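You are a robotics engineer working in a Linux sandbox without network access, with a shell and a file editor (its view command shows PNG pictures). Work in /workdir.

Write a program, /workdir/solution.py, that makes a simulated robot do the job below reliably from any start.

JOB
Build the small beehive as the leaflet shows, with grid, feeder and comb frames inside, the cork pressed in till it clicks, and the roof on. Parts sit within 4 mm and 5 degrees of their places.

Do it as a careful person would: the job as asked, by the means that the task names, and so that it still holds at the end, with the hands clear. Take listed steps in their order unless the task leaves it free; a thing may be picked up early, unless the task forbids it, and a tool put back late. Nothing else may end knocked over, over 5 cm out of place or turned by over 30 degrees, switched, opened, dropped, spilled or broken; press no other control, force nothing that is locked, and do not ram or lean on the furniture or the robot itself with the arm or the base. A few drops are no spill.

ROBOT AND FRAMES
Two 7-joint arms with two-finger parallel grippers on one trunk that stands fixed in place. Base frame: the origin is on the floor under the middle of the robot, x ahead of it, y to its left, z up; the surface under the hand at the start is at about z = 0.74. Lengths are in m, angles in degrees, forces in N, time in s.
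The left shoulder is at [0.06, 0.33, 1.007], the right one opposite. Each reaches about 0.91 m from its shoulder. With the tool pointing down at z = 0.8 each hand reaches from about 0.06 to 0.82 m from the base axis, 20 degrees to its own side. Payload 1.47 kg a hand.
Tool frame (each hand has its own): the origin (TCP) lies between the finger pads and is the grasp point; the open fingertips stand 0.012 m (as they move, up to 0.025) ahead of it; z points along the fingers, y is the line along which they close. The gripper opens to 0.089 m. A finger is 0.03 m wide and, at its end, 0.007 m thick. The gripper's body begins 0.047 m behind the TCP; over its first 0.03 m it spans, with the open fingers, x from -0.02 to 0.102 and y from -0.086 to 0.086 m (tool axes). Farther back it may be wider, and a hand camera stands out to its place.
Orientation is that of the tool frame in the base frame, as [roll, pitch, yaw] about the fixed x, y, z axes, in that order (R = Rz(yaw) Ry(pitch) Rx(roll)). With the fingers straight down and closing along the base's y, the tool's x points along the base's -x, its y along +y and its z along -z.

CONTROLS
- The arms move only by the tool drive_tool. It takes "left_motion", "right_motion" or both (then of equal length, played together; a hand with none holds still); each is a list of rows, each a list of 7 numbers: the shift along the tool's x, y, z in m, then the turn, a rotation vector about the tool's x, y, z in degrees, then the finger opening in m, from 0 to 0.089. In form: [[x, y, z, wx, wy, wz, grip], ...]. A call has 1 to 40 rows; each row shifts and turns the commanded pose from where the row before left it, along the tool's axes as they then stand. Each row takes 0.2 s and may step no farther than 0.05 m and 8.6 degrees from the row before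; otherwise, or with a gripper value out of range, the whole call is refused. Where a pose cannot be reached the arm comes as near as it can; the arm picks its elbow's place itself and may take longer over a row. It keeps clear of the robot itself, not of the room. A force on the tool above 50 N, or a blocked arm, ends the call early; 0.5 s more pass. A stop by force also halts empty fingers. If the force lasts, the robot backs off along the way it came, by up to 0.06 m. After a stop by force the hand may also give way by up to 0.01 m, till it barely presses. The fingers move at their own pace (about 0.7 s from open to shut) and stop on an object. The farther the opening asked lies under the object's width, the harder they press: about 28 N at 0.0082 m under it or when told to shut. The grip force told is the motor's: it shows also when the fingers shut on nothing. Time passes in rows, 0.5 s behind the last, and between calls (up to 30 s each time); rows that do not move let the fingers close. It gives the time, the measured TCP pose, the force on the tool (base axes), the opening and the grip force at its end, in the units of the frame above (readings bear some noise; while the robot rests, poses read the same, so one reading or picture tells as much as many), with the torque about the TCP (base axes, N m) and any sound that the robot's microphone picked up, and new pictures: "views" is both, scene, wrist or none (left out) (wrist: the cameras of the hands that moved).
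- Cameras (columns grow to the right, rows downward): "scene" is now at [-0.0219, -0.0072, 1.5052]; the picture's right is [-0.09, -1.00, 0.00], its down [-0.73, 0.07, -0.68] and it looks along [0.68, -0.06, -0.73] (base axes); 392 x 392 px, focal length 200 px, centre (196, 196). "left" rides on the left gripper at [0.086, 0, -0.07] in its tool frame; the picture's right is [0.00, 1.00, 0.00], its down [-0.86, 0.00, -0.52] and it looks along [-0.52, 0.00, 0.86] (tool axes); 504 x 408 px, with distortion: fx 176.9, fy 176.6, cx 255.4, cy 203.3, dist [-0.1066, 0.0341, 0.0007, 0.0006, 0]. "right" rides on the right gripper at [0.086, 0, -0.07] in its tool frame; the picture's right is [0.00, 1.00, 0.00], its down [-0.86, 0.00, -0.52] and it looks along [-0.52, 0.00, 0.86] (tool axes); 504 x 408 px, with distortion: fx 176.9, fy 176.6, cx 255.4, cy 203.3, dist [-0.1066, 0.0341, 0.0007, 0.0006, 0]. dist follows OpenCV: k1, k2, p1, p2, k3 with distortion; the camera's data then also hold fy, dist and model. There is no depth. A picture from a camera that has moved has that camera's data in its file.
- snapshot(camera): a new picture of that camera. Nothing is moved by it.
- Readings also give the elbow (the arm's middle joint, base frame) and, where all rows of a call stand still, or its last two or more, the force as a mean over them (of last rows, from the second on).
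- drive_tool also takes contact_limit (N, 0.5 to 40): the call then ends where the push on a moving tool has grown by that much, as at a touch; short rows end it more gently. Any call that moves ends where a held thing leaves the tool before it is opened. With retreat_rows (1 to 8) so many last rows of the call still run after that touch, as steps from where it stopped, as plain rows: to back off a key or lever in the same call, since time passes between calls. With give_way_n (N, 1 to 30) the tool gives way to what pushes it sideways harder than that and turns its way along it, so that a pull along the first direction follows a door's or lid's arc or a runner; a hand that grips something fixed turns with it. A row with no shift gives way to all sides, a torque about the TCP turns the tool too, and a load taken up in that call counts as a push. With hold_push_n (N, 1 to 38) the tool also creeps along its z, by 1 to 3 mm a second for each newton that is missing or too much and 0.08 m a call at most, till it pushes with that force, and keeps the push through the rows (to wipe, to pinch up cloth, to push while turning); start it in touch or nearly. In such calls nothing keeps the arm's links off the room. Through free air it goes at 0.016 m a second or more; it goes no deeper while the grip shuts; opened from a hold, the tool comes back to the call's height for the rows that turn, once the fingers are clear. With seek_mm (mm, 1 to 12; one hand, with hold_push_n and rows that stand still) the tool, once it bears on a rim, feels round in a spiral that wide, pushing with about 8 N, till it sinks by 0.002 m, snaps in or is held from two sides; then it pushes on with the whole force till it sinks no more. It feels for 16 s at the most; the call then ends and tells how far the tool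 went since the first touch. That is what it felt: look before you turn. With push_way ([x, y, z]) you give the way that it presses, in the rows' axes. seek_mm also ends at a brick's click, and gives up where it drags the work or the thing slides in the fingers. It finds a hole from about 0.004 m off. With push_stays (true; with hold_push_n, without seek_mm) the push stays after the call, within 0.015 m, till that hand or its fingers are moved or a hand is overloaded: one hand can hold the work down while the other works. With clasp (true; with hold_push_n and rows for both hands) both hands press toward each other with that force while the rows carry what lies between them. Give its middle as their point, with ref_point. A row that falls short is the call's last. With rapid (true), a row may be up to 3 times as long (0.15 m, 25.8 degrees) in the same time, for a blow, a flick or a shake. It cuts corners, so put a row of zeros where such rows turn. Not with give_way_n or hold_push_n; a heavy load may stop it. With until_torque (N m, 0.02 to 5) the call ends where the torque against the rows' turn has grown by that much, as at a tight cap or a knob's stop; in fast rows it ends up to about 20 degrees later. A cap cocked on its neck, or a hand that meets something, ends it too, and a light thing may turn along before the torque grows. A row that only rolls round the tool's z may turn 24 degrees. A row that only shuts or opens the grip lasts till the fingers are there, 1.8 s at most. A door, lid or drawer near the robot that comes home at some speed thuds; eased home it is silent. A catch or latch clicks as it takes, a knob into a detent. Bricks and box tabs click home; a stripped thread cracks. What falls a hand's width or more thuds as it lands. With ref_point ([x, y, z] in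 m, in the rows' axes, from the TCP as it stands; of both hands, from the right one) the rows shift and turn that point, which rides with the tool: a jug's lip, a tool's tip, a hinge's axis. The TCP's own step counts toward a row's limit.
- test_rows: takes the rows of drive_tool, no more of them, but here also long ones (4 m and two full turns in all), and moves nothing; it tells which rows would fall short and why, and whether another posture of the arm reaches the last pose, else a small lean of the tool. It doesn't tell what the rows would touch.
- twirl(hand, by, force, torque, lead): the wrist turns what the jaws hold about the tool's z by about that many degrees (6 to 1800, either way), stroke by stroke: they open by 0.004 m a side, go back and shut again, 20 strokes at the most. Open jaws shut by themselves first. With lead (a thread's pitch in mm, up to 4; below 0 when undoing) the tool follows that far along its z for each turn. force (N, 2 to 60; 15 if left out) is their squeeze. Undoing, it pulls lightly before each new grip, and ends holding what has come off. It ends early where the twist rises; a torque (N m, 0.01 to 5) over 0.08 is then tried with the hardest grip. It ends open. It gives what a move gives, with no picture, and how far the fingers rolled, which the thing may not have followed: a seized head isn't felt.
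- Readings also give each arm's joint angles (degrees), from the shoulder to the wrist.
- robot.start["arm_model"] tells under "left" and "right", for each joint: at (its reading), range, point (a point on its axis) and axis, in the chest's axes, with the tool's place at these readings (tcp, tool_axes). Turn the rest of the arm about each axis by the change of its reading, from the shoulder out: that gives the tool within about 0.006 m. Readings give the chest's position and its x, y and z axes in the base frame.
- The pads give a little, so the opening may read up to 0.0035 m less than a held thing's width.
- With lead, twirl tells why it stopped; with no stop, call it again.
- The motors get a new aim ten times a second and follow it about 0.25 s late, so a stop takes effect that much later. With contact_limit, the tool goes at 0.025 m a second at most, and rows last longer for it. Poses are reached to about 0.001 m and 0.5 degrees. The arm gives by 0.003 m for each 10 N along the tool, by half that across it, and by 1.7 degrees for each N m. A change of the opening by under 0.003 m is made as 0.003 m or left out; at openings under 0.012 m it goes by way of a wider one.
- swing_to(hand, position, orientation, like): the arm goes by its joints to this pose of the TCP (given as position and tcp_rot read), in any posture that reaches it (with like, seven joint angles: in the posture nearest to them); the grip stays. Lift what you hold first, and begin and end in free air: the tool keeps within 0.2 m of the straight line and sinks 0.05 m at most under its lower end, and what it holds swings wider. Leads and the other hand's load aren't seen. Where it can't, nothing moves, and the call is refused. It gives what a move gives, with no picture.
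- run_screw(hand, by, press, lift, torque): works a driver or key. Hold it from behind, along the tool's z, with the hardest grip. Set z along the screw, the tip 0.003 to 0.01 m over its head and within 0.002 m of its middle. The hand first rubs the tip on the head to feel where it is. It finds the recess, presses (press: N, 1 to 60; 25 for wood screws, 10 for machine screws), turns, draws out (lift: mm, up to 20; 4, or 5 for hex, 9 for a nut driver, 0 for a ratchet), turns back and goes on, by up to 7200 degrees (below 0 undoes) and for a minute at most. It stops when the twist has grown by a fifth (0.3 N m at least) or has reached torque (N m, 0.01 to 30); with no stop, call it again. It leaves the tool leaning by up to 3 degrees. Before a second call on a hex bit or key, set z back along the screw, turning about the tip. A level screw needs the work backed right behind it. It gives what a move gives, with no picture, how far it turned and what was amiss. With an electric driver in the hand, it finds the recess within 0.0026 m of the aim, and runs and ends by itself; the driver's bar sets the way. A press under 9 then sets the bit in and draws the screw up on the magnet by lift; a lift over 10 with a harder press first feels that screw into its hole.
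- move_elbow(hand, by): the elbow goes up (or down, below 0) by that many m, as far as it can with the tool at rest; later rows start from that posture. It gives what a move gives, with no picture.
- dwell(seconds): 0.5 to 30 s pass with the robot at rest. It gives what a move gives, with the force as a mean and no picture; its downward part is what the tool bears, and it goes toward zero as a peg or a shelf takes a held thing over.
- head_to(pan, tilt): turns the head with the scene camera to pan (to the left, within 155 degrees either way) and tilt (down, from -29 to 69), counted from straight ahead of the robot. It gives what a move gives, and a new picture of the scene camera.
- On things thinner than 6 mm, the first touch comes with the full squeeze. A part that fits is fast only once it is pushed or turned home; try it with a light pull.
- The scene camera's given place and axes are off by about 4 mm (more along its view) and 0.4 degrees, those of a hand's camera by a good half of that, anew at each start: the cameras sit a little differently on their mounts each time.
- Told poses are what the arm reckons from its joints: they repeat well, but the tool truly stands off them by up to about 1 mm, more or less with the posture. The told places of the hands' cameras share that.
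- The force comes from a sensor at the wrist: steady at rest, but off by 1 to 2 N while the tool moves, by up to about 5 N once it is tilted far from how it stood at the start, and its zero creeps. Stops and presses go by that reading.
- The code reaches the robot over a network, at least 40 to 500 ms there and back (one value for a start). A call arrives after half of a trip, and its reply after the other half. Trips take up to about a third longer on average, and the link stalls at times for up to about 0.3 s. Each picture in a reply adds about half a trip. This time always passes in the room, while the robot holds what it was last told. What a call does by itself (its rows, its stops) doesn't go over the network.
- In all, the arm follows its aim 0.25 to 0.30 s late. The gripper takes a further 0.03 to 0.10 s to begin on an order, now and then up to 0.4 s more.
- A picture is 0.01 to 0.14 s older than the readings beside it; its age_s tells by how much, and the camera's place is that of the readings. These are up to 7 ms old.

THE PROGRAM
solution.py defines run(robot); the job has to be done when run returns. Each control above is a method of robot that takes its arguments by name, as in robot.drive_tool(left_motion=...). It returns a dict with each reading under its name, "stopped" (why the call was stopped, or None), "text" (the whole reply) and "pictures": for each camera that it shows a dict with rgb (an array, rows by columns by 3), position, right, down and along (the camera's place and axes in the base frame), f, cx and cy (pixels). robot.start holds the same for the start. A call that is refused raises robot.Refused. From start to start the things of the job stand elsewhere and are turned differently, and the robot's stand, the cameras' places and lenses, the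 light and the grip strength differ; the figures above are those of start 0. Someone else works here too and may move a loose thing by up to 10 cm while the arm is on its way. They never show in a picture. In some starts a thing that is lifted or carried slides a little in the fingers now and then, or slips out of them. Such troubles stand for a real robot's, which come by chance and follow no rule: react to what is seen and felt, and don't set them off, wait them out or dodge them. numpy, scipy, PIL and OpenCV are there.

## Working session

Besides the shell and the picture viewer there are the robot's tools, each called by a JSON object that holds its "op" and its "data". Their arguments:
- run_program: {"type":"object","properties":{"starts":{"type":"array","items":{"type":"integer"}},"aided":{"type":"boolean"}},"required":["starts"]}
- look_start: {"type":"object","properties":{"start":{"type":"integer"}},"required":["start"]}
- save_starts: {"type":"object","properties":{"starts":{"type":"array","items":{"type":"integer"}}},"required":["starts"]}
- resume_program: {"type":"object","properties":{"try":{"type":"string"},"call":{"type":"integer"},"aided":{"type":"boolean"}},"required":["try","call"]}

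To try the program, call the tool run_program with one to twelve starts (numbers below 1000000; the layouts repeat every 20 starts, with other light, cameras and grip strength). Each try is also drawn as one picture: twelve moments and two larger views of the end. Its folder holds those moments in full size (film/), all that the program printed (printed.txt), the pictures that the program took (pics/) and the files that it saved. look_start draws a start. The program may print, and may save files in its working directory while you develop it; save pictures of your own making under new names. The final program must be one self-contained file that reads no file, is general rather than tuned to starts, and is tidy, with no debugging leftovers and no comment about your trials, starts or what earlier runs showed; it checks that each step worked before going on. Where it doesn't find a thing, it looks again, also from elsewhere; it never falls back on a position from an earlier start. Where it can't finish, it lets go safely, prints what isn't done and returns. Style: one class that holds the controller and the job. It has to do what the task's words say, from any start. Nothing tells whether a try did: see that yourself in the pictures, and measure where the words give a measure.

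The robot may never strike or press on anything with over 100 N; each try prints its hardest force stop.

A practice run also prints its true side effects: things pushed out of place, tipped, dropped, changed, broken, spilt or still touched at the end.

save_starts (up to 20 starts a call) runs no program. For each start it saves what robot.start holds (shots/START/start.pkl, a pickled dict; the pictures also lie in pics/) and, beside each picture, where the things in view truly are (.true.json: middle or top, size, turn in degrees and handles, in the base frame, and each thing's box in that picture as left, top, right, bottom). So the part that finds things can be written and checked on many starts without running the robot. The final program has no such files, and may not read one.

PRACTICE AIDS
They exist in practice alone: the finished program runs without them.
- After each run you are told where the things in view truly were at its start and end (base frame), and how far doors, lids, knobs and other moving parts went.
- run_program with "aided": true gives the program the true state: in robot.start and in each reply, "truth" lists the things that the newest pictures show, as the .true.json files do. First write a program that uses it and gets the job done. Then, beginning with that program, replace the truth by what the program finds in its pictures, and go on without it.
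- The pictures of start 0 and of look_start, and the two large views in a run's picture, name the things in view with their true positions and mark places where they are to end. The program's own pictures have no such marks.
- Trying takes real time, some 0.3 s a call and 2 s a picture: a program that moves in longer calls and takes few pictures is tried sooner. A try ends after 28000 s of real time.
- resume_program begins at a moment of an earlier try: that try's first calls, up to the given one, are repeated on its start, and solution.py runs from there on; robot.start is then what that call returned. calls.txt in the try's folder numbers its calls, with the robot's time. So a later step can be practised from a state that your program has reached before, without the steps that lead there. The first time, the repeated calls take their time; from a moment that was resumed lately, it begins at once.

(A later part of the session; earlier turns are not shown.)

```bash
cd /workdir; tail -c +29001 src/p4_job.py; cat dev/build.sh dev/hook.py dev/stress.sh dev/stress.py dev/sm.sh dev/lg.sh dev/ed.py
```

```text
#!/bin/bash
# build.sh dev [statefile] | final
cd /workdir
python3 - "$@" <<'P'
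import sys,glob
s='\n\n'.join(open(f).read() for f in sorted(glob.glob('src/p*.py')))
if sys.argv[1]=='dev':
    s+=open('dev/hook.py').read()
    if len(sys.argv)>2: s+='\nRESUME=%r\n'%open(sys.argv[2],'rb').read()
compile(s,'solution.py','exec')
open('solution.py','w').write(s); print(len(s.split('\n')),'lines')
P


# ===== dev logging =====
import pickle, time, traceback, os
np.set_printoptions(suppress=True,linewidth=200)
_LOG=open('log.txt','w'); _N=[0]; _T=[0.0]; _B=[None]; _M=[0]
def log(*a): _LOG.write(f'[{_N[0]} {_T[0]:.0f}s] '+' '.join(str(x) for x in a)+'\n'); _LOG.flush()
def p6(T): return '('+' '.join(f'{v:.1f}' for v in np.r_[T[:3,3]*1000,Rotation.from_matrix(T[:3,:3]).as_rotvec(degrees=True)])+')'
def _wrap(name,after=None,before=None):
    if not hasattr(HiveBuilder,name): return
    f=getattr(HiveBuilder,name)
    def g(self,*a,**k):
        _B[0]=self
        c=before(self,*a,**k) if before else None
        r=f(self,*a,**k)
        if after: after(self,r,c,*a,**k)
        return r
    setattr(HiveBuilder,name,g)
class _Robot:
    def __init__(s,r): s._r=r; s.start=r.start; s.Refused=r.Refused
    def __getattr__(s,n):
        def f(**k):
            _N[0]+=1
            try: r=getattr(s._r,n)(**k)
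            except s.Refused as e: log('REFUSED',n,e); raise
            _T[0]=r.get('time_s',_T[0]); _X['last']=n
            if n=='test_rows': log('   test',r['text'][:200].replace('\n',' / ')); return r
            h=k.get('hand') or ('left' if 'left_motion' in k else 'right' if 'right_motion' in k else None)
            odd=[l for l in r['text'].split('\n') if l and not l.startswith(('left_','right_','chest','head pan','time_s','stops so far','left joints allow','right joints allow'))]
            if h: log('   .',n[:5],h[0],len(k.get(h+'_motion',[])),{a:b for a,b in k.items() if np.isscalar(b) and a!='hand'} or '',r[h+'_position'],'F',r[h+'_force'],'M',r[h+'_moment'],'w',r[h+'_grip_width'])
            if r['stopped'] or (odd and n not in('snapshot','head_to')): log('   . !' if len(odd)==1 and 'as much as was asked' in odd[0] else '  !',' / '.join(odd).replace('; the commanded pose now lies on the row\'s line, as far along as the tool got','')[:500],[x for x in r if x not in s.start and not x.startswith(('left','right','stop'))])
            if n=='snapshot': _X.setdefault('truth',[]).append(r.get('truth') or [])
            return r
        return f
_X={}
def _pack(views): return [{**{k:v for k,v in w.items() if k not in('likeness','image')},'image':np.clip(w['image']+.5,0,255).astype(np.uint8)} for w in views]
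def _state(s): return {k:__import__('copy').deepcopy(v) for k,v in vars(s).items() if k not in('robot','reading')}
_ag=agreement; _S={}
def agreement(views,name,poses,*a):
    r=_ag(views,name,poses,*a); _S[name]=r; _S['views']=[v['pose'] for v in views]; _S['poses']=poses; return r
def _m_after(s,r,c,names,views,*a,**k):
    names=list(names)[::-1]
    if len(views)>3: return
    _M[0]+=1
    pickle.dump({'views':_pack(views),'posed':_S['views'],'fitted':_S['poses'],'before':c,'after':_state(s),'names':names,'reading':{k:v for k,v in s.reading.items() if k!='pictures'},'args':(a,k)},open(f'm{_M[0]:03d}.pkl','wb'))
    log(f' m{_M[0]}',''.join(v['camera'][0] for v in views),*[f'| {n} {_S.get(n) or 0:.2f} {p6(inverse(c["poses"][n])@_S["poses"][n])}' for n in names],'' if r else 'FAIL')
_wrap('measure',_m_after,lambda s,*a,**k:_state(s))
def _f_after(s,r,c,name,views,*a,**k):
    if _X.get('fv') is not views:
        _X['fv']=views; _M[0]+=1; pickle.dump({'views':_pack(views),'before':c,'after':_state(s),'names':[name],'args':(a,k),'reading':{k:v for k,v in s.reading.items() if k!='pictures'}},open(f'm{_M[0]:03d}.pkl','wb'))
    log(f' find m{_M[0]}',name,r,p6(s.poses[name]@shift(*model(name)['middle'])) if r else '',f'{_ag(views,name,s.poses) or 0:.2f}' if r else '')
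_wrap('find',_f_after,lambda s,*a,**k:_state(s))
_wrap('calibrate',lambda s,r,c,v:log(' mounts',*[p6(m) for m in s.mounts.values()]))
_wrap('lower',lambda s,r,c,h,n,seat,*a,**k:log(' lower',n,'from',c,'to',p6(inverse(seat)@s.poses[n]),'F',s.reading[h+'_force']),lambda s,h,n,seat,*a,**k:p6(inverse(seat)@s.poses[n]))
_TN={'hive floor':'hive','yellow hive wall':'yellow wall','blue hive wall':'blue wall','white hive wall':'white wall','red queen grid':'grid','comb frame':'frame','green entrance gate':'gate','bee feeder':'feeder','inner cover':'cover','hive roof':'roof','cork':'cork'}
def _truth(s,n,place):
    th=sum(_X.get('truth',[])[-2:],[]); H=[t for t in th if t['name']=='hive floor']; P=[t for t in th if _TN.get(t['name'])==kind(n)]
    if not H or not P: return '-'
    h=s.poses['hive'].copy(); h[:3,3]=np.array(H[0]['centre'])-h[:3,:3]@model('hive')['middle']; h[2,3]=TABLE
    t=min(P,key=lambda t:length(np.array(t['centre'])-middle(n,s.poses[n])))
    return f"{((apply(inverse(h@place),np.array(t['centre']))-model(n)['middle'])*1000).round(1)} yaw {(t['yaw']-H[0]['yaw']+45)%90-45:.0f} tilt {t.get('tilt')}"
_wrap('in_place',lambda s,r,c,n,place,slack=1:log('INPLACE' if 1<slack<2 else ' seated' if _X.get('last')=='snapshot' else ' felt',n,r,p6(inverse(s.poses['hive']@place)@s.poses[n]),'truth',_truth(s,n,place)))
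_wrap('take',lambda s,r,c,n,g:log(' took',n,'w',s.width(g.hand),'force',s.reading[g.hand+'_grasp_force']))
def _step(s,step,*a):
    if len(s.built)>LAST: raise Setback('enough')
    log('STEP',step,'cpu',round(time.process_time())); pickle.dump(_state(s),open(f'state{_N[0]}.pkl','wb'))
_wrap('install',None,_step)
_pm=plan_move
def plan_move(name,poses,place,*a,**k):
    p=_pm(name,poses,place,*a,**k)
    log(' plan',name,f'{p.cost:.1f}',*[f'{g.hand} w{g.width*1000:.0f} lean{g.lean} {p6(g.pose)}' for g in p.grips]); return p
def _la(s,*a): pickle.dump(_state(s),open(f'state{_N[0]}.pkl','wb'))
_wrap('look_again',None,_la)
_si=Setback.__init__
def _sinit(self,*a): _si(self,*a); log('SETBACK',*a)
Setback.__init__=_sinit
RESUME=None; LOOK=True; LAST=99
def run(robot):
    b=HiveBuilder(_Robot(robot))
    if RESUME:
        vars(b).update(pickle.loads(RESUME)); HiveBuilder.survey=lambda s:s.look_again(list(PLACES)[len(s.built)]) if LOOK else None
    try: b.run()
    except Exception: log(traceback.format_exc()); print(traceback.format_exc()[-600:])
    log('END',b.built,'cpu',round(time.process_time()))
#!/bin/bash
# stress.sh "{2:(0.3,0.7)}" seed [state]: dev build that drops the parts of these steps on the way to the hive
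cd /workdir; dev/build.sh dev $3; sed "s/%STEPS%/$1/; s/%SEED%/$2/" dev/stress.py >> solution.py

# forced drops (dev only)
DROP_STEPS=%STEPS%; DROP_SEED=%SEED%
_pu=HiveBuilder.pick_up; _dropped=set()
def _pick_drop(s,name,grip):
    _pu(s,name,grip)
    k=len(s.built)
    if k in _dropped or k not in DROP_STEPS: return
    _dropped.add(k); h=grip.hand
    r=np.random.default_rng([DROP_SEED,k,int(abs(s.robot.start['left_position'][0])*1e4)])
    T=s.tool(h); f=r.uniform(*DROP_STEPS[k])
    d=(apply(s.poses['hive'],list(PLACES.values())[k][:3,3])-T[:3,3])*[f,f,0]
    G=within_reach(h,shift(*d)@T@nudge([0,0,0,*np.radians(r.normal(size=3)*[5,8,25*f])]))
    s.drive(h,[G]); s.held.clear(); log('FORCED DROP',name,round(f,2),p6(s.poses[name]))
    s.set_fingers(h,s.width(h)+0.006); s.call('dwell',seconds=1.0)
    pickle.dump(_state(s),open(f'state{_N[0]}.pkl','wb'))
    raise Setback(f'the {name} was dropped on purpose')
HiveBuilder.pick_up=_pick_drop
_ins=HiveBuilder.install
def _go_on(s,step):
    try: _ins(s,step)
    except Setback:
        log('LOST',step); raise
HiveBuilder.install=_go_on
#!/bin/bash
# short summary of run logs
for d in "$@"; do echo "== $d"; grep -E 'SETBACK|END|Trace|Error|  ! |INPLACE.*False' $d/log.txt | grep -vE '\. !|heard: snap' | sed -E "s/END \[.*('[a-z 0-9]+')\]/END \1/; s/out of reach, approached as far as the arm can//; s/; the commanded pose.*//" | cut -c1-170 | head -${N:-12}; grep ' lower ' $d/log.txt | awk '{print $4($5=="wall"?$6:$5)}' | sed 's/from//' | uniq -c | awk '$1>1{printf "%s:%s ",$2,$1}'; echo; done
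#!/bin/bash
# lg.sh run from to [width]
awk -F'[][ ]' -v a=$2 -v b=$3 '$2>=a && $2<=b' /workdir/runs/$1/log.txt | grep -v '\. !' | sed -E "s/'contact_limit': //; s/ M \[[^]]*\]//; s/ +/ /g; s/out of reach, approached as far as the arm can//" | cut -c1-${4:-150}
"""tiny edit helper: sub(file, old, new)"""
import re
def path(f): 
    import glob
    return glob.glob(f'/workdir/src/p{f}*.py')[0] if isinstance(f,int) else f
def sub(f,old,new):
    p=path(f); s=open(p).read()
    assert s.count(old)==1,(s.count(old),old)
    open(p,'w').write(s.replace(old,new))
def fun(f,name,new):
    """replace a function or method by name"""
    p=path(f); L=open(p).read().split('\n')
    i=[k for k,l in enumerate(L) if re.match(rf'\s{{0,4}}def {name}\(',l)]; assert len(i)==1,(name,i); i=i[0]
    ind=len(L[i])-len(L[i].lstrip()); j=i+1
    while j<len(L) and (not L[j].strip() or len(L[j])-len(L[j].lstrip())>ind): j+=1
    if new:
        while not L[j-1].strip(): j-=1
    open(p,'w').write('\n'.join(L[:i]+(new.strip('\n').split('\n') if new else [])+L[j:]))
```

```bash
cd /workdir; dev/lg.sh 021_start6 0 400 170 | grep -v 'find m' | head -190
```

```text
[1 238s] . drive r 1 [0.5028, 0.01, 1.0589] F [0.0, 0.0, 0.0] w 0.0888
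[2 240s] . swing r 0 [0.2988, -0.52, 1.0593] F [0.2, -0.3, 0.0] w 0.0888
[5 244s] . swing l 0 [0.3599, 0.4597, 1.0302] F [0.2, 0.0, 0.1] w 0.0888
[6 247s] . swing l 0 [0.4195, 0.4001, 1.0002] F [0.2, 0.2, 0.1] w 0.0888
[8 249s] . swing l 0 [0.6001, 0.3595, 1.0] F [0.0, 0.1, 0.2] w 0.0888
[10 252s] . swing l 0 [0.5797, 0.0501, 1.0001] F [0.2, 0.2, 0.2] w 0.0888
[12 255s] . swing l 0 [0.4199, 0.0206, 1.0] F [0.3, 0.2, -0.1] w 0.0888
[14 259s] . swing l 0 [0.4203, 0.0202, 0.9998] F [0.1, -0.1, -0.1] w 0.0888
[15 263s] . swing l 0 [0.4202, 0.0201, 0.9997] F [0.1, 0.2, 0.0] w 0.0888
[17 266s] . drive l 10 [0.4198, 0.0204, 1.0605] F [0.4, 0.1, -0.1] w 0.0888
[18 268s] . swing l 0 [0.301, 0.5199, 1.0602] F [0.1, -0.1, -0.3] w 0.0888
[19 271s] . swing r 0 [0.36, -0.4597, 1.0297] F [-0.1, -0.1, 0.2] w 0.0888
[20 274s] . swing r 0 [0.4205, -0.3998, 1.0002] F [-0.2, 0.0, 0.0] w 0.0888
[22 276s] . swing r 0 [0.6009, -0.3597, 1.0] F [-0.3, 0.1, 0.2] w 0.0888
[24 279s] . swing r 0 [0.5799, -0.0505, 1.0001] F [0.1, -0.1, 0.0] w 0.0888
[26 283s] . swing r 0 [0.42, -0.0201, 1.0003] F [-0.1, -0.1, -0.1] w 0.0888
[28 286s] . swing r 0 [0.42, -0.0198, 1.0002] F [-0.3, -0.1, 0.1] w 0.0888
[29 290s] . swing r 0 [0.4201, -0.0199, 1.0002] F [-0.4, 0.1, 0.0] w 0.0888
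[31 292s] . drive r 10 [0.4197, -0.0203, 1.0595] F [-0.2, -0.2, -0.5] w 0.0888
[32 295s] . swing r 0 [0.3002, -0.5198, 1.0597] F [-0.2, -0.1, -0.1] w 0.0888
[32 295s] STEP white wall 1 cpu 26
[32 295s] plan white wall 1 0.3 right w8 lean0 (1.8 -0.0 78.5 -178.5 0.0 23.5)
[32 295s] plan white wall 2 0.6 left w8 lean0 (1.8 -0.0 78.5 -178.5 0.0 23.5)
[33 325s] . swing r 0 [0.4859, -0.003, 1.1798] F [0.2, -0.1, -0.2] w 0.0888
[34 325s] m2 r | white wall 1 0.47 (0.0 -1.6 -0.1 0.9 -0.1 1.8) 
[35 326s] . drive r 1 [0.486, -0.0031, 1.1801] F [0.2, 0.0, -0.2] w 0.0177
[36 328s] . drive r 8 [0.5002, 0.0125, 1.1096] F [-0.3, 0.0, -0.1] w 0.0177
[37 328s] m3 rr | white wall 1 0.64 (1.2 0.6 -0.3 0.2 -0.6 -1.1) 
[38 332s] . drive r 3 {6} [0.5003, 0.0082, 1.06] F [-0.2, 0.0, 0.0] w 0.0177
[39 333s] . drive r 1 [0.5003, 0.0082, 1.06] F [-0.3, -0.2, 0.0] w 0.0
[39 333s] SETBACK the fingers have missed the white wall 1
[40 334s] . drive r 1 [0.5003, 0.0082, 1.0599] F [-0.3, 0.1, 0.1] w 0.008
[41 336s] . drive r 1 [0.5003, 0.0082, 1.0599] F [-0.3, -0.1, -0.1] w 0.0888
[42 338s] . swing r 0 [0.2993, -0.5197, 1.06] F [-0.3, 0.2, -0.2] w 0.0888
[45 341s] . swing l 0 [0.4192, 0.4003, 0.9994] F [0.3, -0.2, 0.5] w 0.0888
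[47 344s] . swing l 0 [0.6, 0.3606, 1.0001] F [0.5, 0.0, 0.3] w 0.0888
[49 346s] . swing l 0 [0.5787, 0.0503, 1.0004] F [0.1, -0.2, 0.4] w 0.0888
[51 350s] . swing l 0 [0.4196, 0.0204, 1.0004] F [0.4, -0.3, 0.4] w 0.0888
[53 353s] . swing l 0 [0.4201, 0.0202, 1.0] F [0.2, -0.1, 0.6] w 0.0888
[54 357s] . swing l 0 [0.4204, 0.0202, 0.9997] F [0.5, -0.1, 0.4] w 0.0888
[56 360s] . drive l 10 [0.4197, 0.0199, 1.0606] F [0.1, 0.1, 0.6] w 0.0888
[57 362s] . swing l 0 [0.2995, 0.5204, 1.0599] F [0.1, -0.3, 0.6] w 0.0888
[58 363s] . swing r 0 [0.42, -0.3994, 0.9993] F [0.1, 0.1, -0.4] w 0.0888
[60 366s] . swing r 0 [0.6005, -0.3595, 0.9998] F [-0.2, -0.1, -0.2] w 0.0888
[62 368s] . swing r 0 [0.5801, -0.0497, 0.9998] F [-0.3, -0.3, -0.1] w 0.0888
[64 371s] . swing r 0 [0.4198, -0.0195, 1.0003] F [-0.1, 0.1, 0.0] w 0.0888
[66 374s] . swing r 0 [0.4199, -0.0198, 1.0001] F [-0.3, 0.1, -0.2] w 0.0888
[67 378s] . swing r 0 [0.4203, -0.02, 1.0] F [0.0, 0.1, -0.2] w 0.0888
[69 381s] . drive r 10 [0.4199, -0.0202, 1.0608] F [-0.1, 0.2, 0.0] w 0.0888
[70 383s] . swing r 0 [0.2997, -0.5199, 1.06] F [-0.2, -0.2, 0.0] w 0.0888
[70 383s] INPLACE white wall 1 False (-54.5 147.2 230.8 -17.6 -14.8 -90.1) truth [-49. 127.4 71. ] yaw -4 tilt 49
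[70 383s] INPLACE white wall 1 False (54.5 -147.2 230.8 14.7 -17.5 87.8) truth [ 49. -127.4 71. ] yaw -4 tilt 49
[70 383s] plan white wall 1 1.7 right w8 lean0 (-17.1 0.0 78.7 -0.0 -172.5 -0.0)
[70 383s] plan white wall 2 0.6 left w8 lean0 (-1.8 0.0 78.5 0.0 165.0 0.0)
[71 412s] . swing l 0 [0.4559, 0.3222, 1.0599] F [0.1, 0.3, 0.3] w 0.0888
[72 415s] . drive l 10 [0.4556, 0.3221, 0.9519] F [0.1, 0.4, 0.6] w 0.0888
[73 415s] m5 l | white wall 2 0.99 (-1.0 0.5 -0.0 0.0 0.0 -0.1) 
[74 417s] . drive l 1 [0.4556, 0.321, 0.9517] F [0.2, 0.4, 0.7] w 0.0177
[75 419s] . drive l 7 [0.4565, 0.3228, 0.8816] F [0.3, 0.3, 0.4] w 0.0177
[76 419s] m6 l | white wall 2 1.00 (0.1 0.1 -0.0 0.0 0.0 -0.1) 
[77 422s] . drive l 3 {6} [0.4559, 0.3103, 0.8338] F [0.3, -0.1, 0.6] w 0.0177
[78 423s] . drive l 1 [0.4556, 0.3103, 0.8337] F [-0.3, 0.1, 0.5] w 0.008
[78 423s] took white wall 2 w 0.008 force 28.1
[79 424s] . drive l 1 {15} [0.4562, 0.3104, 0.8495] F [0.0, 0.0, 0.1] w 0.008
[80 427s] . drive l 10 [0.457, 0.3108, 1.0591] F [0.0, 0.0, -0.1] w 0.008
[80 427s] plan white wall 2 0.3 left w8 lean0 (-1.8 0.0 78.5 0.0 165.0 0.0)
[81 430s] . swing l 0 [0.5054, 0.0748, 1.0596] F [-0.1, 0.2, -0.4] w 0.008
[82 433s] . swing l 0 [0.5535, -0.1604, 1.0603] F [0.1, 0.2, -0.6] w 0.008
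[83 436s] . drive l 10 [0.5572, -0.1636, 0.9819] F [-0.1, -0.1, -0.4] w 0.008
[84 438s] . swing r 0 [0.4294, -0.4065, 1.0605] F [-0.3, -0.2, 0.1] w 0.0888
[85 441s] . swing r 0 [0.5573, -0.2937, 1.0601] F [-0.4, -0.1, 0.3] w 0.0888
[86 444s] . drive r 10 [0.557, -0.2928, 1.0247] F [-0.4, -0.1, 0.3] w 0.0888
[87 444s] test every row is in reach
[89 444s] m7 lr | white wall 2 0.89 (3.2 -0.0 -2.1 -0.0 0.2 -0.0) | hive 0.89 (0.5 0.2 0.0 0.0 0.0 -0.0) 
[90 446s] . drive l 4 {5} [0.5539, -0.1642, 0.9622] F [-0.2, -0.2, -0.4] w 0.008
[91 446s] . drive l 1 {5} [0.5528, -0.164, 0.96] F [-0.1, -0.1, -0.5] w 0.008
[92 455s] . drive l 40 {6} [0.5535, -0.1642, 0.834] F [-0.1, -0.3, 1.0] w 0.008
[92 455s] lower white wall 2 from (-0.2 -0.3 124.4 -0.3 -0.3 0.3) to (-0.3 0.1 -1.6 0.2 0.3 -0.2) F [-0.1, -0.3, 1.0]
[92 455s] felt white wall 2 True (-0.3 0.1 -1.6 0.2 0.3 -0.2) truth [ 4.1 0.2 147. ] yaw 0 tilt 0
[94 455s] m8 lr | white wall 2 0.82 (-0.1 -0.0 2.9 0.0 0.1 0.0) | hive 0.80 (-0.5 0.3 0.0 0.0 0.0 -0.0) 
[94 455s] seated white wall 2 True (-0.6 -0.5 1.3 0.2 0.4 -0.1) truth [0.2 0.4 0. ] yaw 0 tilt 0
[95 457s] . drive l 1 [0.5535, -0.1643, 0.8339] F [0.0, -0.2, 0.1] w 0.0161
[96 459s] . drive l 7 [0.5531, -0.164, 0.8839] F [-0.1, -0.2, -0.4] w 0.0161
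[98 459s] m9 lr | white wall 2 0.91 (-0.3 0.0 0.5 0.0 0.1 -0.1) | hive 0.85 (0.1 0.1 0.0 0.0 0.0 0.0) 
[99 462s] . drive r 10 [0.5567, -0.2931, 1.06] F [-0.4, 0.1, 0.2] w 0.0888
[100 464s] . swing r 0 [0.2995, -0.5205, 1.0594] F [-0.2, -0.2, -0.3] w 0.0888
[100 464s] INPLACE white wall 2 True (-0.4 0.2 0.5 0.0 0.1 -0.1) truth [0.1 0.4 0. ] yaw 0 tilt 0
[100 464s] STEP white wall 2 cpu 56
[100 464s] plan white wall 1 1.2 left w8 lean0 (-18.0 0.0 78.8 0.0 180.0 0.0)
[101 468s] . drive l 10 [0.5509, -0.1606, 1.0592] F [0.0, -0.1, -0.1] w 0.0161
[102 470s] . drive l 1 [0.55, -0.1608, 1.0607] F [-0.1, -0.4, -0.1] w 0.0883
[103 473s] . swing l 0 [0.5337, -0.0921, 1.0977] F [-0.2, -0.5, 0.1] w 0.0883
[104 475s] . swing l 0 [0.5165, -0.0241, 1.1342] F [-0.2, -0.1, 0.1] w 0.0883
[105 478s] . swing l 0 [0.5005, 0.0441, 1.1699] F [-0.1, 0.1, 0.4] w 0.0883
[106 478s] m10 l | white wall 1 0.33 (1.1 1.2 -0.4 -0.2 0.1 2.2) FAIL
[106 478s] SETBACK the white wall 1 is not where it was
[107 481s] . swing l 0 [0.3002, 0.52, 1.0597] F [0.1, -0.4, 0.6] w 0.0883
[110 484s] . swing l 0 [0.4201, 0.4006, 0.9998] F [-0.3, -0.3, 0.5] w 0.0883
[112 487s] . swing l 0 [0.6001, 0.3598, 0.9999] F [-0.1, -0.4, 0.7] w 0.0883
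[114 489s] . swing l 0 [0.5794, 0.0498, 1.0001] F [0.1, -0.3, 0.4] w 0.0883
[116 492s] . swing l 0 [0.4197, 0.0208, 1.0] F [-0.1, -0.3, 0.5] w 0.0883
[118 495s] . swing l 0 [0.4196, 0.0207, 0.9999] F [0.0, -0.4, 0.5] w 0.0883
[119 499s] . swing l 0 [0.42, 0.021, 0.9999] F [0.1, -0.1, 0.5] w 0.0883
[121 501s] . drive l 10 [0.4193, 0.0206, 1.0605] F [-0.1, -0.5, 0.3] w 0.0883
[122 504s] . swing l 0 [0.2983, 0.5211, 1.06] F [0.0, -0.3, 0.5] w 0.0883
[123 506s] . swing r 0 [0.4195, -0.4005, 0.9991] F [-0.3, 0.1, 0.0] w 0.0888
[125 509s] . swing r 0 [0.6, -0.3603, 0.9994] F [-0.4, 0.0, 0.1] w 0.0888
[127 511s] . swing r 0 [0.5802, -0.0493, 1.0] F [-0.1, 0.4, 0.2] w 0.0888
[129 514s] . swing r 0 [0.4191, -0.02, 1.0001] F [0.1, 0.4, 0.6] w 0.0888
[131 517s] . swing r 0 [0.4194, -0.0203, 1.0002] F [-0.1, 0.2, 0.1] w 0.0888
[132 521s] . swing r 0 [0.4199, -0.0204, 1.0] F [-0.2, 0.1, 0.2] w 0.0888
[134 524s] . drive r 10 [0.4196, -0.0208, 1.0597] F [-0.3, 0.3, 0.0] w 0.0888
[135 526s] . swing r 0 [0.3012, -0.5199, 1.0596] F [-0.1, 0.3, 0.2] w 0.0888
[135 526s] INPLACE white wall 1 False (-54.7 -56.6 230.8 -17.6 -14.8 -90.1) truth [-49. -76.6 71. ] yaw -4 tilt 49
[135 526s] INPLACE white wall 1 False (54.7 56.6 230.8 14.7 -17.5 87.8) truth [49. 76.6 71. ] yaw -4 tilt 49
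[135 526s] plan white wall 1 1.5 left w8 lean0 (18.0 0.0 78.8 0.0 180.0 0.0)
[136 552s] . swing l 0 [0.5004, 0.0093, 1.1825] F [0.1, -0.2, 0.5] w 0.0883
[137 552s] m12 l | white wall 1 0.60 (-1.5 -1.2 1.9 -1.9 0.1 -5.5) 
[138 554s] . drive l 1 [0.5009, 0.0102, 1.1825] F [0.0, 0.2, 0.5] w 0.0184
[139 557s] . drive l 7 [0.5031, 0.0115, 1.1135] F [0.1, 0.2, 0.9] w 0.0184
[140 557s] m13 ll | white wall 1 0.33 (-0.4 0.5 0.2 0.3 -0.1 0.7) FAIL
[140 557s] SETBACK the white wall 1 is not where it was
[141 558s] . drive l 1 [0.5031, 0.0114, 1.1139] F [0.2, 0.1, 0.9] w 0.0888
[142 561s] . swing l 0 [0.3011, 0.5197, 1.0607] F [0.1, -0.3, 0.7] w 0.0888
[145 564s] . swing l 0 [0.4192, 0.4007, 0.9995] F [0.0, -0.3, 0.0] w 0.0888
[147 567s] . swing l 0 [0.5996, 0.3607, 0.9997] F [0.2, -0.3, 0.2] w 0.0888
[149 570s] . swing l 0 [0.5797, 0.0505, 1.0004] F [0.2, -0.5, 0.5] w 0.0888
[151 573s] . swing l 0 [0.4199, 0.0207, 1.0001] F [0.2, -0.1, 0.6] w 0.0888
[153 577s] . swing l 0 [0.4202, 0.0202, 0.9997] F [0.1, -0.1, 0.7] w 0.0888
[154 581s] . swing l 0 [0.42, 0.0203, 1.0002] F [0.3, -0.2, 0.4] w 0.0888
[156 584s] . drive l 10 [0.4195, 0.0203, 1.0597] F [0.3, -0.1, 0.5] w 0.0888
[157 586s] . swing l 0 [0.3007, 0.5201, 1.0602] F [0.3, -0.4, 0.5] w 0.0888
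[158 589s] . swing r 0 [0.4192, -0.4003, 0.9995] F [-0.1, 0.2, -0.1] w 0.0888
[160 591s] . swing r 0 [0.5997, -0.3602, 1.0003] F [-0.2, 0.1, 0.3] w 0.0888
[162 593s] . swing r 0 [0.5791, -0.0504, 1.0003] F [0.1, 0.3, 0.2] w 0.0888
[164 597s] . swing r 0 [0.4195, -0.0204, 1.0005] F [-0.2, 0.0, 0.0] w 0.0888
[166 600s] . swing r 0 [0.4197, -0.02, 1.0004] F [-0.2, 0.2, 0.2] w 0.0888
[167 604s] . swing r 0 [0.4202, -0.0207, 1.0003] F [-0.5, 0.2, -0.2] w 0.0888
[169 607s] . drive r 10 [0.4199, -0.0203, 1.0598] F [-0.3, 0.1, 0.1] w 0.0888
[170 609s] . swing r 0 [0.2991, -0.5204, 1.06] F [-0.6, 0.5, 0.3] w 0.0888
[170 609s] INPLACE white wall 1 False (-51.1 -42.8 86.6 40.7 -34.8 82.5) truth [-49. -76.6 71. ] yaw -4 tilt 49
[170 609s] INPLACE white wall 1 False (51.1 42.8 86.6 -35.1 -41.0 -85.6) truth [49. 76.6 71. ] yaw -4 tilt 49
[170 609s] plan white wall 1 1.5 right w8 lean0 (1.8 0.0 78.5 -0.0 -165.0 -0.0)
[171 630s] . swing r 0 [0.5114, -0.0908, 1.0598] F [-0.4, 0.2, 0.1] w 0.0888
[172 633s] . drive r 10 [0.5115, -0.0882, 1.0064] F [-0.3, 0.0, 0.2] w 0.0888
[173 633s] m15 r | white wall 1 1.00 (0.9 0.8 -1.2 -0.1 -0.2 0.1) 
[174 635s] . drive r 1 [0.5115, -0.0882, 1.0063] F [-0.3, 0.1, 0.4] w 0.0184
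[175 637s] . drive r 8 [0.5108, -0.0882, 0.9363] F [-0.2, 0.0, 0.4] w 0.0184
[176 637s] m16 rr | white wall 1 0.95 (-1.0 0.4 -0.0 0.2 0.9 0.1) 
[177 640s] . drive r 3 {6} [0.506, -0.0614, 0.8942] F [-0.3, -0.1, 0.4] w 0.0184
[178 641s] . drive r 1 [0.506, -0.0616, 0.8942] F [-0.2, -0.3, 0.3] w 0.008
[178 641s] took white wall 1 w 0.008 force 27.7
[179 642s] . drive r 1 {15} [0.5069, -0.0611, 0.9104] F [-0.5, -0.1, -0.4] w 0.008
[180 645s] . drive r 10 [0.5061, -0.0609, 1.0591] F [-0.2, 0.1, -0.1] w 0.008
[180 645s] plan white wall 1 0.3 right w8 lean0 (1.8 0.0 78.5 -0.0 -165.0 -0.0)
[181 647s] . swing r 0 [0.5491, 0.0405, 1.0602] F [-0.3, -0.1, 0.0] w 0.008
[182 649s] . drive r 10 [0.5484, 0.04, 0.9808] F [-0.4, 0.3, -0.2] w 0.008
[183 652s] . swing l 0 [0.5725, 0.1613, 1.0602] F [-0.1, 0.3, 0.9] w 0.0888
[184 655s] . drive l 10 [0.5708, 0.1629, 1.0323] F [0.0, 0.7, 1.2] w 0.0888
[185 655s] test every row is in reach
[187 655s] m17 rl | white wall 1 0.96 (0.6 0.0 1.9 0.0 -0.5 0.0) | hive 0.91 (0.4 -1.1 0.0 0.0 0.0 -0.1) 
[188 658s] . drive r 5 {5} [0.5478, 0.0401, 0.9582] F [-0.4, 0.1, -0.2] w 0.008
[189 658s] . drive r 1 {5} [0.5478, 0.0397, 0.9559] F [-0.5, 0.1, -0.2] w 0.008
[190 667s] . drive r 40 {6} [0.5487, 0.0399, 0.8325] F [-0.7, 0.1, 0.8] w 0.008
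[190 667s] lower white wall 1 from (0.1 0.1 124.2 -0.0 -0.1 -0.2) to (-1.3 -0.1 0.9 -0.0 0.3 0.3) F [-0.7, 0.1, 0.8]
[190 667s] felt white wall 1 True (-1.3 -0.1 0.9 -0.0 0.3 0.3) truth [ -0. -0.5 149. ] yaw 1 tilt 1
[192 667s] m18 rl | white wall 1 0.93 (2.5 -0.0 0.0 -0.0 -2.3 0.0) | hive 0.89 (-0.0 -0.5 0.0 0.0 0.0 -0.0) 
[192 667s] seated white wall 1 True (0.7 -0.0 0.9 0.0 -2.0 0.3) truth [-1. -0.5 0. ] yaw 0 tilt 0
[193 668s] . drive r 1 [0.5485, 0.0398, 0.8324] F [-0.8, 0.0, 0.3] w 0.0161
[194 670s] . drive r 7 [0.548, 0.0395, 0.8827] F [-0.3, 0.2, 0.0] w 0.0161
[196 670s] m19 rl | white wall 1 0.89 (-0.4 0.1 -1.1 0.1 -0.3 -0.3) | hive 0.90 (0.1 0.1 0.0 0.0 0.0 -0.0) 
[197 674s] . drive l 10 [0.5705, 0.1627, 1.0603] F [-0.3, 0.3, 0.9] w 0.0888
[198 676s] . swing l 0 [0.3, 0.5198, 1.0605] F [0.2, -0.5, 0.6] w 0.0888
[198 676s] INPLACE white wall 1 True (-0.2 0.0 -1.1 0.1 -0.3 -0.2) truth [ 0. -0.5 0. ] yaw 0 tilt 0
[198 676s] SETBACK enough
[199 679s] . drive r 10 [0.5481, 0.0396, 1.0599] F [0.0, 0.2, 0.1] w 0.0161
[200 680s] . drive r 1 [0.548, 0.0396, 1.0604] F [-0.4, 0.2, 0.1] w 0.0888
[201 683s] . swing r 0 [0.2994, -0.5204, 1.0601] F [-0.3, 0.3, 0.2] w 0.0888
[201 683s] END ['yellow wall', 'blue wall', 'white wall 2', 'white wall 1'] cpu 103
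```

```bash
cd /workdir; cat dev/fs.py dev/zf.py dev/tr.py dev/mc.py; ls runs/021_start6
```

```text
"""fs.py run i name [upright]: replay a search, show candidates"""
from tr import *
import tr
d=mload(sys.argv[1],sys.argv[2]); V=d['views']; b=builder(d,'after'); n=sys.argv[3]
b.find('rack',V)
ag=tr.agreement
def a2(v,nn,p,*a):
    r=ag(v,nn,p); C.append((round(float(r),2),round(1000*float(clearance(p[nn],model(nn)['cores'],opaque(without(p,nn))+[TABLE_TOP])[0])),p6(p[nn]@shift(*model(nn)['middle'])).round().astype(int).tolist())); return r
tr.agreement=a2; C=[]
t=time.time(); s,p=search(V,n,b.poses,len(sys.argv)>4); print(len(C),*sorted(C)[::-1][:6]); print(round(s,2),p6(p@shift(*model(n)['middle'])),round(time.time()-t))
"""zf.py run name half i j.. : overlays of the pose that find() logged"""
from tr import *
import re
ims=[]; n=sys.argv[2]; h=int(sys.argv[3]); f=max(1,110//h); L=open(f'/workdir/runs/{sys.argv[1]}/log.txt').read()
for i in sys.argv[4:]:
    d=mload(sys.argv[1],i); P=d['after']['poses']
    q=np.array(re.search(rf'find m{i} {n} True \(([^)]*)\)',L)[1].split(),float)
    P[n]=nudge([*q[:3]*MM,*np.radians(q[3:])])@shift(*-model(n)['middle'])
    for v in sorted(d['views'],key=lambda v:-len(visible_edges(v,n,P))/distance(v['pose'],P[n]))[:6]:
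        u=project(v,middle(n,P[n])[None])[0]
        v['image']=255*(np.clip(v['image'],0,255)/255)**0.7
        im=overlay(v,P,f,[n]); im=im if v['camera']=='scene' else im[::-1,::-1]
        im=cv2.getRectSubPix(np.ascontiguousarray(im),(2*h*f,2*h*f),tuple(((u*f).round()+.5).tolist()))
        ims.append(im if v['camera']=='scene' else im[::-1,::-1])
vis.save('a',vis.grid(ims,6))
"""dev helpers: load the sources, truth poses"""
import sys,glob,json,pickle,time
sys.path.insert(0,'/workdir/dev')
import vis
for f in sorted(glob.glob('/workdir/src/p*.py')): exec(compile(open(f).read(),f,'exec'))
NAMES={'hive floor':'hive','yellow hive wall':'yellow wall','blue hive wall':'blue wall','white hive wall':'white wall','red queen grid':'grid','comb frame':'frame','green entrance gate':'gate','bee feeder':'feeder','inner cover':'cover','hive roof':'roof','cork':'cork','panel board':'rack','leaflet':'leaflet'}
def truth_poses(things):
    out={};seen=set();cnt={}
    for t in things:
        k=(t['name'],tuple(t['centre']))
        if k in seen or t['name'] not in NAMES: continue
        seen.add(k); n=NAMES[t['name']]
        if n in('white wall','frame'): cnt[n]=cnt.get(n,0)+1; n+=f' {cnt[n]}'
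        R=turn('z',t['yaw'])
        if n=='leaflet': R=R@shift(0,-0.018,0)@turn('x',-30)
        if n=='gate':
            if t['tilt'] in(90,83): continue
            R=R@turn('x',t['tilt'])
        out[n]=shift(*t['centre'])@R@shift(*-model(n)['middle'])
    return out
def shot(s):
    d=pickle.load(open(f'/workdir/shots/{s}/start.pkl','rb'))
    th=sum([json.load(open(f'/workdir/shots/{s}/pics/000_{c}.true.json'))['things'] for c in('scene','right','left')],[])
    tools={}
    for h in HANDS:
        T=shift(*d[h+'_position']); T[:3,:3]=Rotation.from_euler('xyz',d[h+'_tcp_rot'],degrees=True).as_matrix(); tools[h]=T
    V=[make_view(c,p,[(tools[h],hand_boxes(0.089)[:-2] if h==c else hand_boxes(0.089)) for h in HANDS]) for c,p in d['pictures'].items()]
    return V,truth_poses(th)
def overlay(v,poses,f=2,names=None,crop=None):
    im=vis.up(np.clip(v['image'],0,255).astype(np.uint8),f); pts=[]
    for n in names or poses:
        e=model(n)['edges'][visible_edges(v,n,poses)]; u=project(v,apply(poses[n],e[:,0])); pts+=list(u)
        for a in u:
            x,y=np.round((a+0.5)*f-0.5).astype(int); im[y:y+1+(f>2),x:x+1+(f>2)]=(255,0,255)
    if crop:
        c=((np.min(pts,0)+np.max(pts,0))/2*f).astype(int) if pts else np.array([250*f,200*f]); w,h=crop; x=np.clip(c[0]-w//2,0,im.shape[1]-w); y=np.clip(c[1]-h//2,0,im.shape[0]-h); im=im[y:y+h,x:x+w]
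    return im if v['camera']=='scene' else im[::-1,::-1]
def p6(T): return np.round(np.r_[T[:3,3]*1000,Rotation.from_matrix(T[:3,:3]).as_rotvec(degrees=True)],1)
np.set_printoptions(suppress=True,linewidth=170)
def pic_view(p):
    c=p['cam']; W=p.get('widths',{h:0.089 for h in HANDS})
    return make_view(c,p,[(p['tools'][h],hand_boxes(W[h])[:-2] if h==c else hand_boxes(W[h])) for h in HANDS])
def survey(run,n=9):
    P=vis.load(run)[:n]
    return [pic_view(p) for p in P],truth_poses(sum([p['truth'] or [] for p in P],[]))
@functools.lru_cache(None)
def old_gains(s): return {v['camera']:white_balance(v) for v in shot(s)[0]}
def mload(run,i,fit=False):
    d=pickle.load(open(glob.glob(f'/workdir/runs/{run}/m{int(i):03d}.pkl')[0],'rb'))
    if fit and 'posed' in d:
        d['after']['poses']=d['fitted']
        for v,p in zip(d['views'],d['posed']): v['pose']=p
    G={} if 'gains' in d['before'] else old_gains(int(run.split('start')[1]))
    for v in d['views']: v['image']=np.float32(v['image']*G.get(v['camera'],1)); v['likeness']=likeness(v['image'])
    return d
class _R: start={}; Refused=Exception
def builder(d,which='before'):
    import copy
    b=HiveBuilder(_R); vars(b).update(copy.deepcopy(d[which])); b.reading=d['reading']; return b
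"""offline: share of random flat-lying parts that have a plan"""
from t4 import *
r=np.random.default_rng(int(sys.argv[1]))
for name in sys.argv[2:]:
    res=[]; t0=time.time()
    for k in range(16):
        s=[0,1,6,19,9,5][k%6]; T=world(s); T.pop('leaflet')
        for n in PLACES:
            if n==name: break
            T[n]=T['hive']@PLACES[n]
        if name not in T: continue
        a,b=T[name][:3,3],T['hive'][:3,3]
        while True:
            c=a+(b-a)*r.uniform()+r.normal(size=3)*0.06
            P=shift(*c)@turn('z',r.uniform(0,360))@turn('y' if name=='feeder' and k%2 else 'x',r.choice([90,-90]))@shift(*-model(name)['middle'])
            P[2,3]+=TABLE-apply(P,model(name)['corners'])[:,2].min()
            cl=clearance(P,model(name)['boxes'],opaque(without(T,name)))[0]
            if cl>0.002: break
        T[name]=P; p=plan_move(name,T,PLACES[name])
        res.append(f'{cl*1000:.0f}:{p.cost:.1f}'+''.join(f'{g.hand[0]}{g.width*1000:.0f}' for g in p.grips))
    print(name,*res,round((time.time()-t0)/16,1),'s',flush=True)
calls.txt
film
film.png
log.txt
m001.pkl
m002.pkl
m003.pkl
m004.pkl
m005.pkl
m006.pkl
m007.pkl
m008.pkl
m009.pkl
m010.pkl
m011.pkl
m012.pkl
m013.pkl
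m014.pkl
m015.pkl
m016.pkl
m017.pkl
m018.pkl
m019.pkl
pics
printed.txt
solution.py
state0.pkl
state100.pkl
state106.pkl
state140.pkl
state32.pkl
state39.pkl
```

```bash
cd /workdir/dev; export OMP_NUM_THREADS=1 OPENBLAS_NUM_THREADS=1 PYTHONPATH=.:$PYTHONPATH; grep 'find m.* white wall 1' ../runs/021_start6/log.txt; python3 zf.py 021_start6 "white wall 1" 110 1 14
```

```text
[32 295s]  find m1 white wall 1 True (500.9 -1.8 1028.0 -17.5 -13.9 -88.8) 0.46
[70 383s]  find m4 white wall 1 True (499.1 -2.6 1027.9 -17.2 -15.1 -87.8) 0.49
[135 526s]  find m11 white wall 1 True (499.1 -2.6 1027.9 -17.2 -15.1 -87.8) 0.46
[170 609s]  find m14 white wall 1 True (504.7 -38.1 871.4 41.6 -34.2 84.7) 0.88
```

View /workdir/view/a.png

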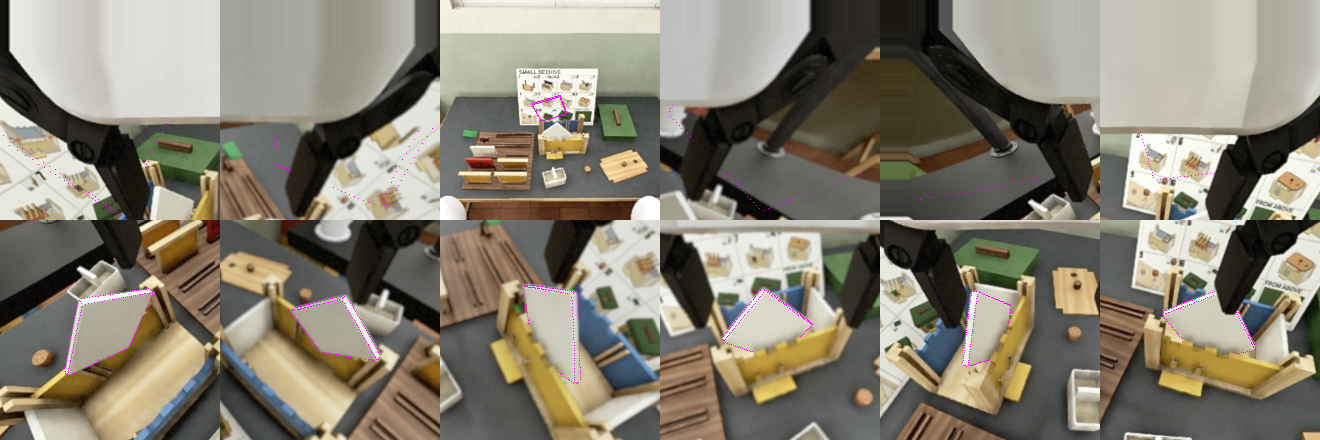

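```bash
cd /workdir/dev; export OMP_NUM_THREADS=1 OPENBLAS_NUM_THREADS=1 PYTHONPATH=.:$PYTHONPATH; for i in 1 4 11 14; do python3 fs.py 021_start6 $i "white wall 1"; done; grep -h 'find m' ../runs/021_start6/log.txt | head -14
```

```text
60 (0.41, 9, [520, -36, 864, 78, -46, -55]) (0.41, 9, [520, -36, 864, -50, -84, 87]) (0.41, 9, [520, -36, 864, -81, 55, -46]) (0.41, 8, [519, -36, 864, 64, 92, 88]) (0.4, 8, [527, -34, 862, 67, -53, -65]) (0.4, 8, [527, -34, 862, -56, -70, 83])
0.41 [519.3 -35.7 863.6  64.   91.6  87.8] 12
60 (0.55, 5, [511, -28, 866, 108, 101, -42]) (0.55, 5, [511, -28, 866, -29, 34, 82]) (0.55, 5, [511, -28, 866, -35, -30, -90]) (0.53, 4, [512, -30, 865, 98, -107, 32]) (0.51, 5, [514, -33, 863, 112, 101, -44]) (0.48, 7, [517, -33, 865, -24, 34, 80])
0.55 [510.9 -28.4 866.5 -34.6 -29.6 -89.8] 12
60 (0.43, 6, [557, -42, 819, -117, -120, 58]) (0.42, 13, [548, -39, 829, 0, 43, 82]) (0.42, 9, [520, -37, 864, 61, 89, 88]) (0.42, 6, [557, -42, 820, 101, -98, -2]) (0.42, 6, [557, -42, 820, 2, 43, 88]) (0.42, 6, [557, -42, 820, -43, 2, -85])
0.42 [520.  -37.  864.2  60.9  88.8  88. ] 11
60 (0.45, 4, [507, -39, 871, 37, 77, 110]) (0.45, 4, [507, -39, 871, -55, -116, 81]) (0.45, 4, [507, -39, 871, -65, 31, -44]) (0.44, 1, [504, -37, 872, 31, 73, 107]) (0.44, 1, [504, -37, 872, -63, 27, -50]) (0.44, 1, [504, -37, 872, -63, -117, 80])
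0.45 [506.6 -39.1 871.3  36.6  76.6 109.8] 12
[32 295s]  find m1 hive True (539.3 -62.1 809.0 0.0 0.0 -87.7) 0.81
[32 295s]  find m1 rack True (455.2 233.0 771.5 -0.0 -0.0 -90.7) 0.77
[32 295s]  find m1 leaflet True (758.2 -40.7 874.4 -23.7 23.8 -87.9) 0.96
[32 295s]  find m1 white wall 2 True (455.4 307.0 800.0 -0.0 -0.0 -90.6) 0.95
[32 295s]  find m1 grid True (389.8 307.8 799.5 -0.0 -0.0 -90.7) 0.86
[32 295s]  find m1 feeder True (333.0 -20.6 781.9 -0.0 -0.0 -164.9) 0.76
[32 295s]  find m1 frame 1 True (388.4 159.8 796.0 -0.0 -0.0 -90.8) 0.72
[32 295s]  find m1 frame 2 True (322.2 160.5 796.0 -0.0 -0.0 -90.7) 0.71
[32 295s]  find m1 frame 3 True (324.2 309.3 796.0 -0.0 -0.0 -90.7) 0.73
[32 295s]  find m1 gate True (609.4 438.3 744.5 11.0 -92.0 -140.8) 0.95
[32 295s]  find m1 cover True (413.8 -360.3 752.0 0.0 0.0 -71.2) 0.93
[32 295s]  find m1 cork True (384.8 -177.2 752.0 0.0 0.0 18.7) 0.79
[32 295s]  find m1 roof True (685.4 -373.6 774.5 0.0 0.0 -1.8) 0.78
[32 295s]  find m1 white wall 1 True (500.9 -1.8 1028.0 -17.5 -13.9 -88.8) 0.46
```

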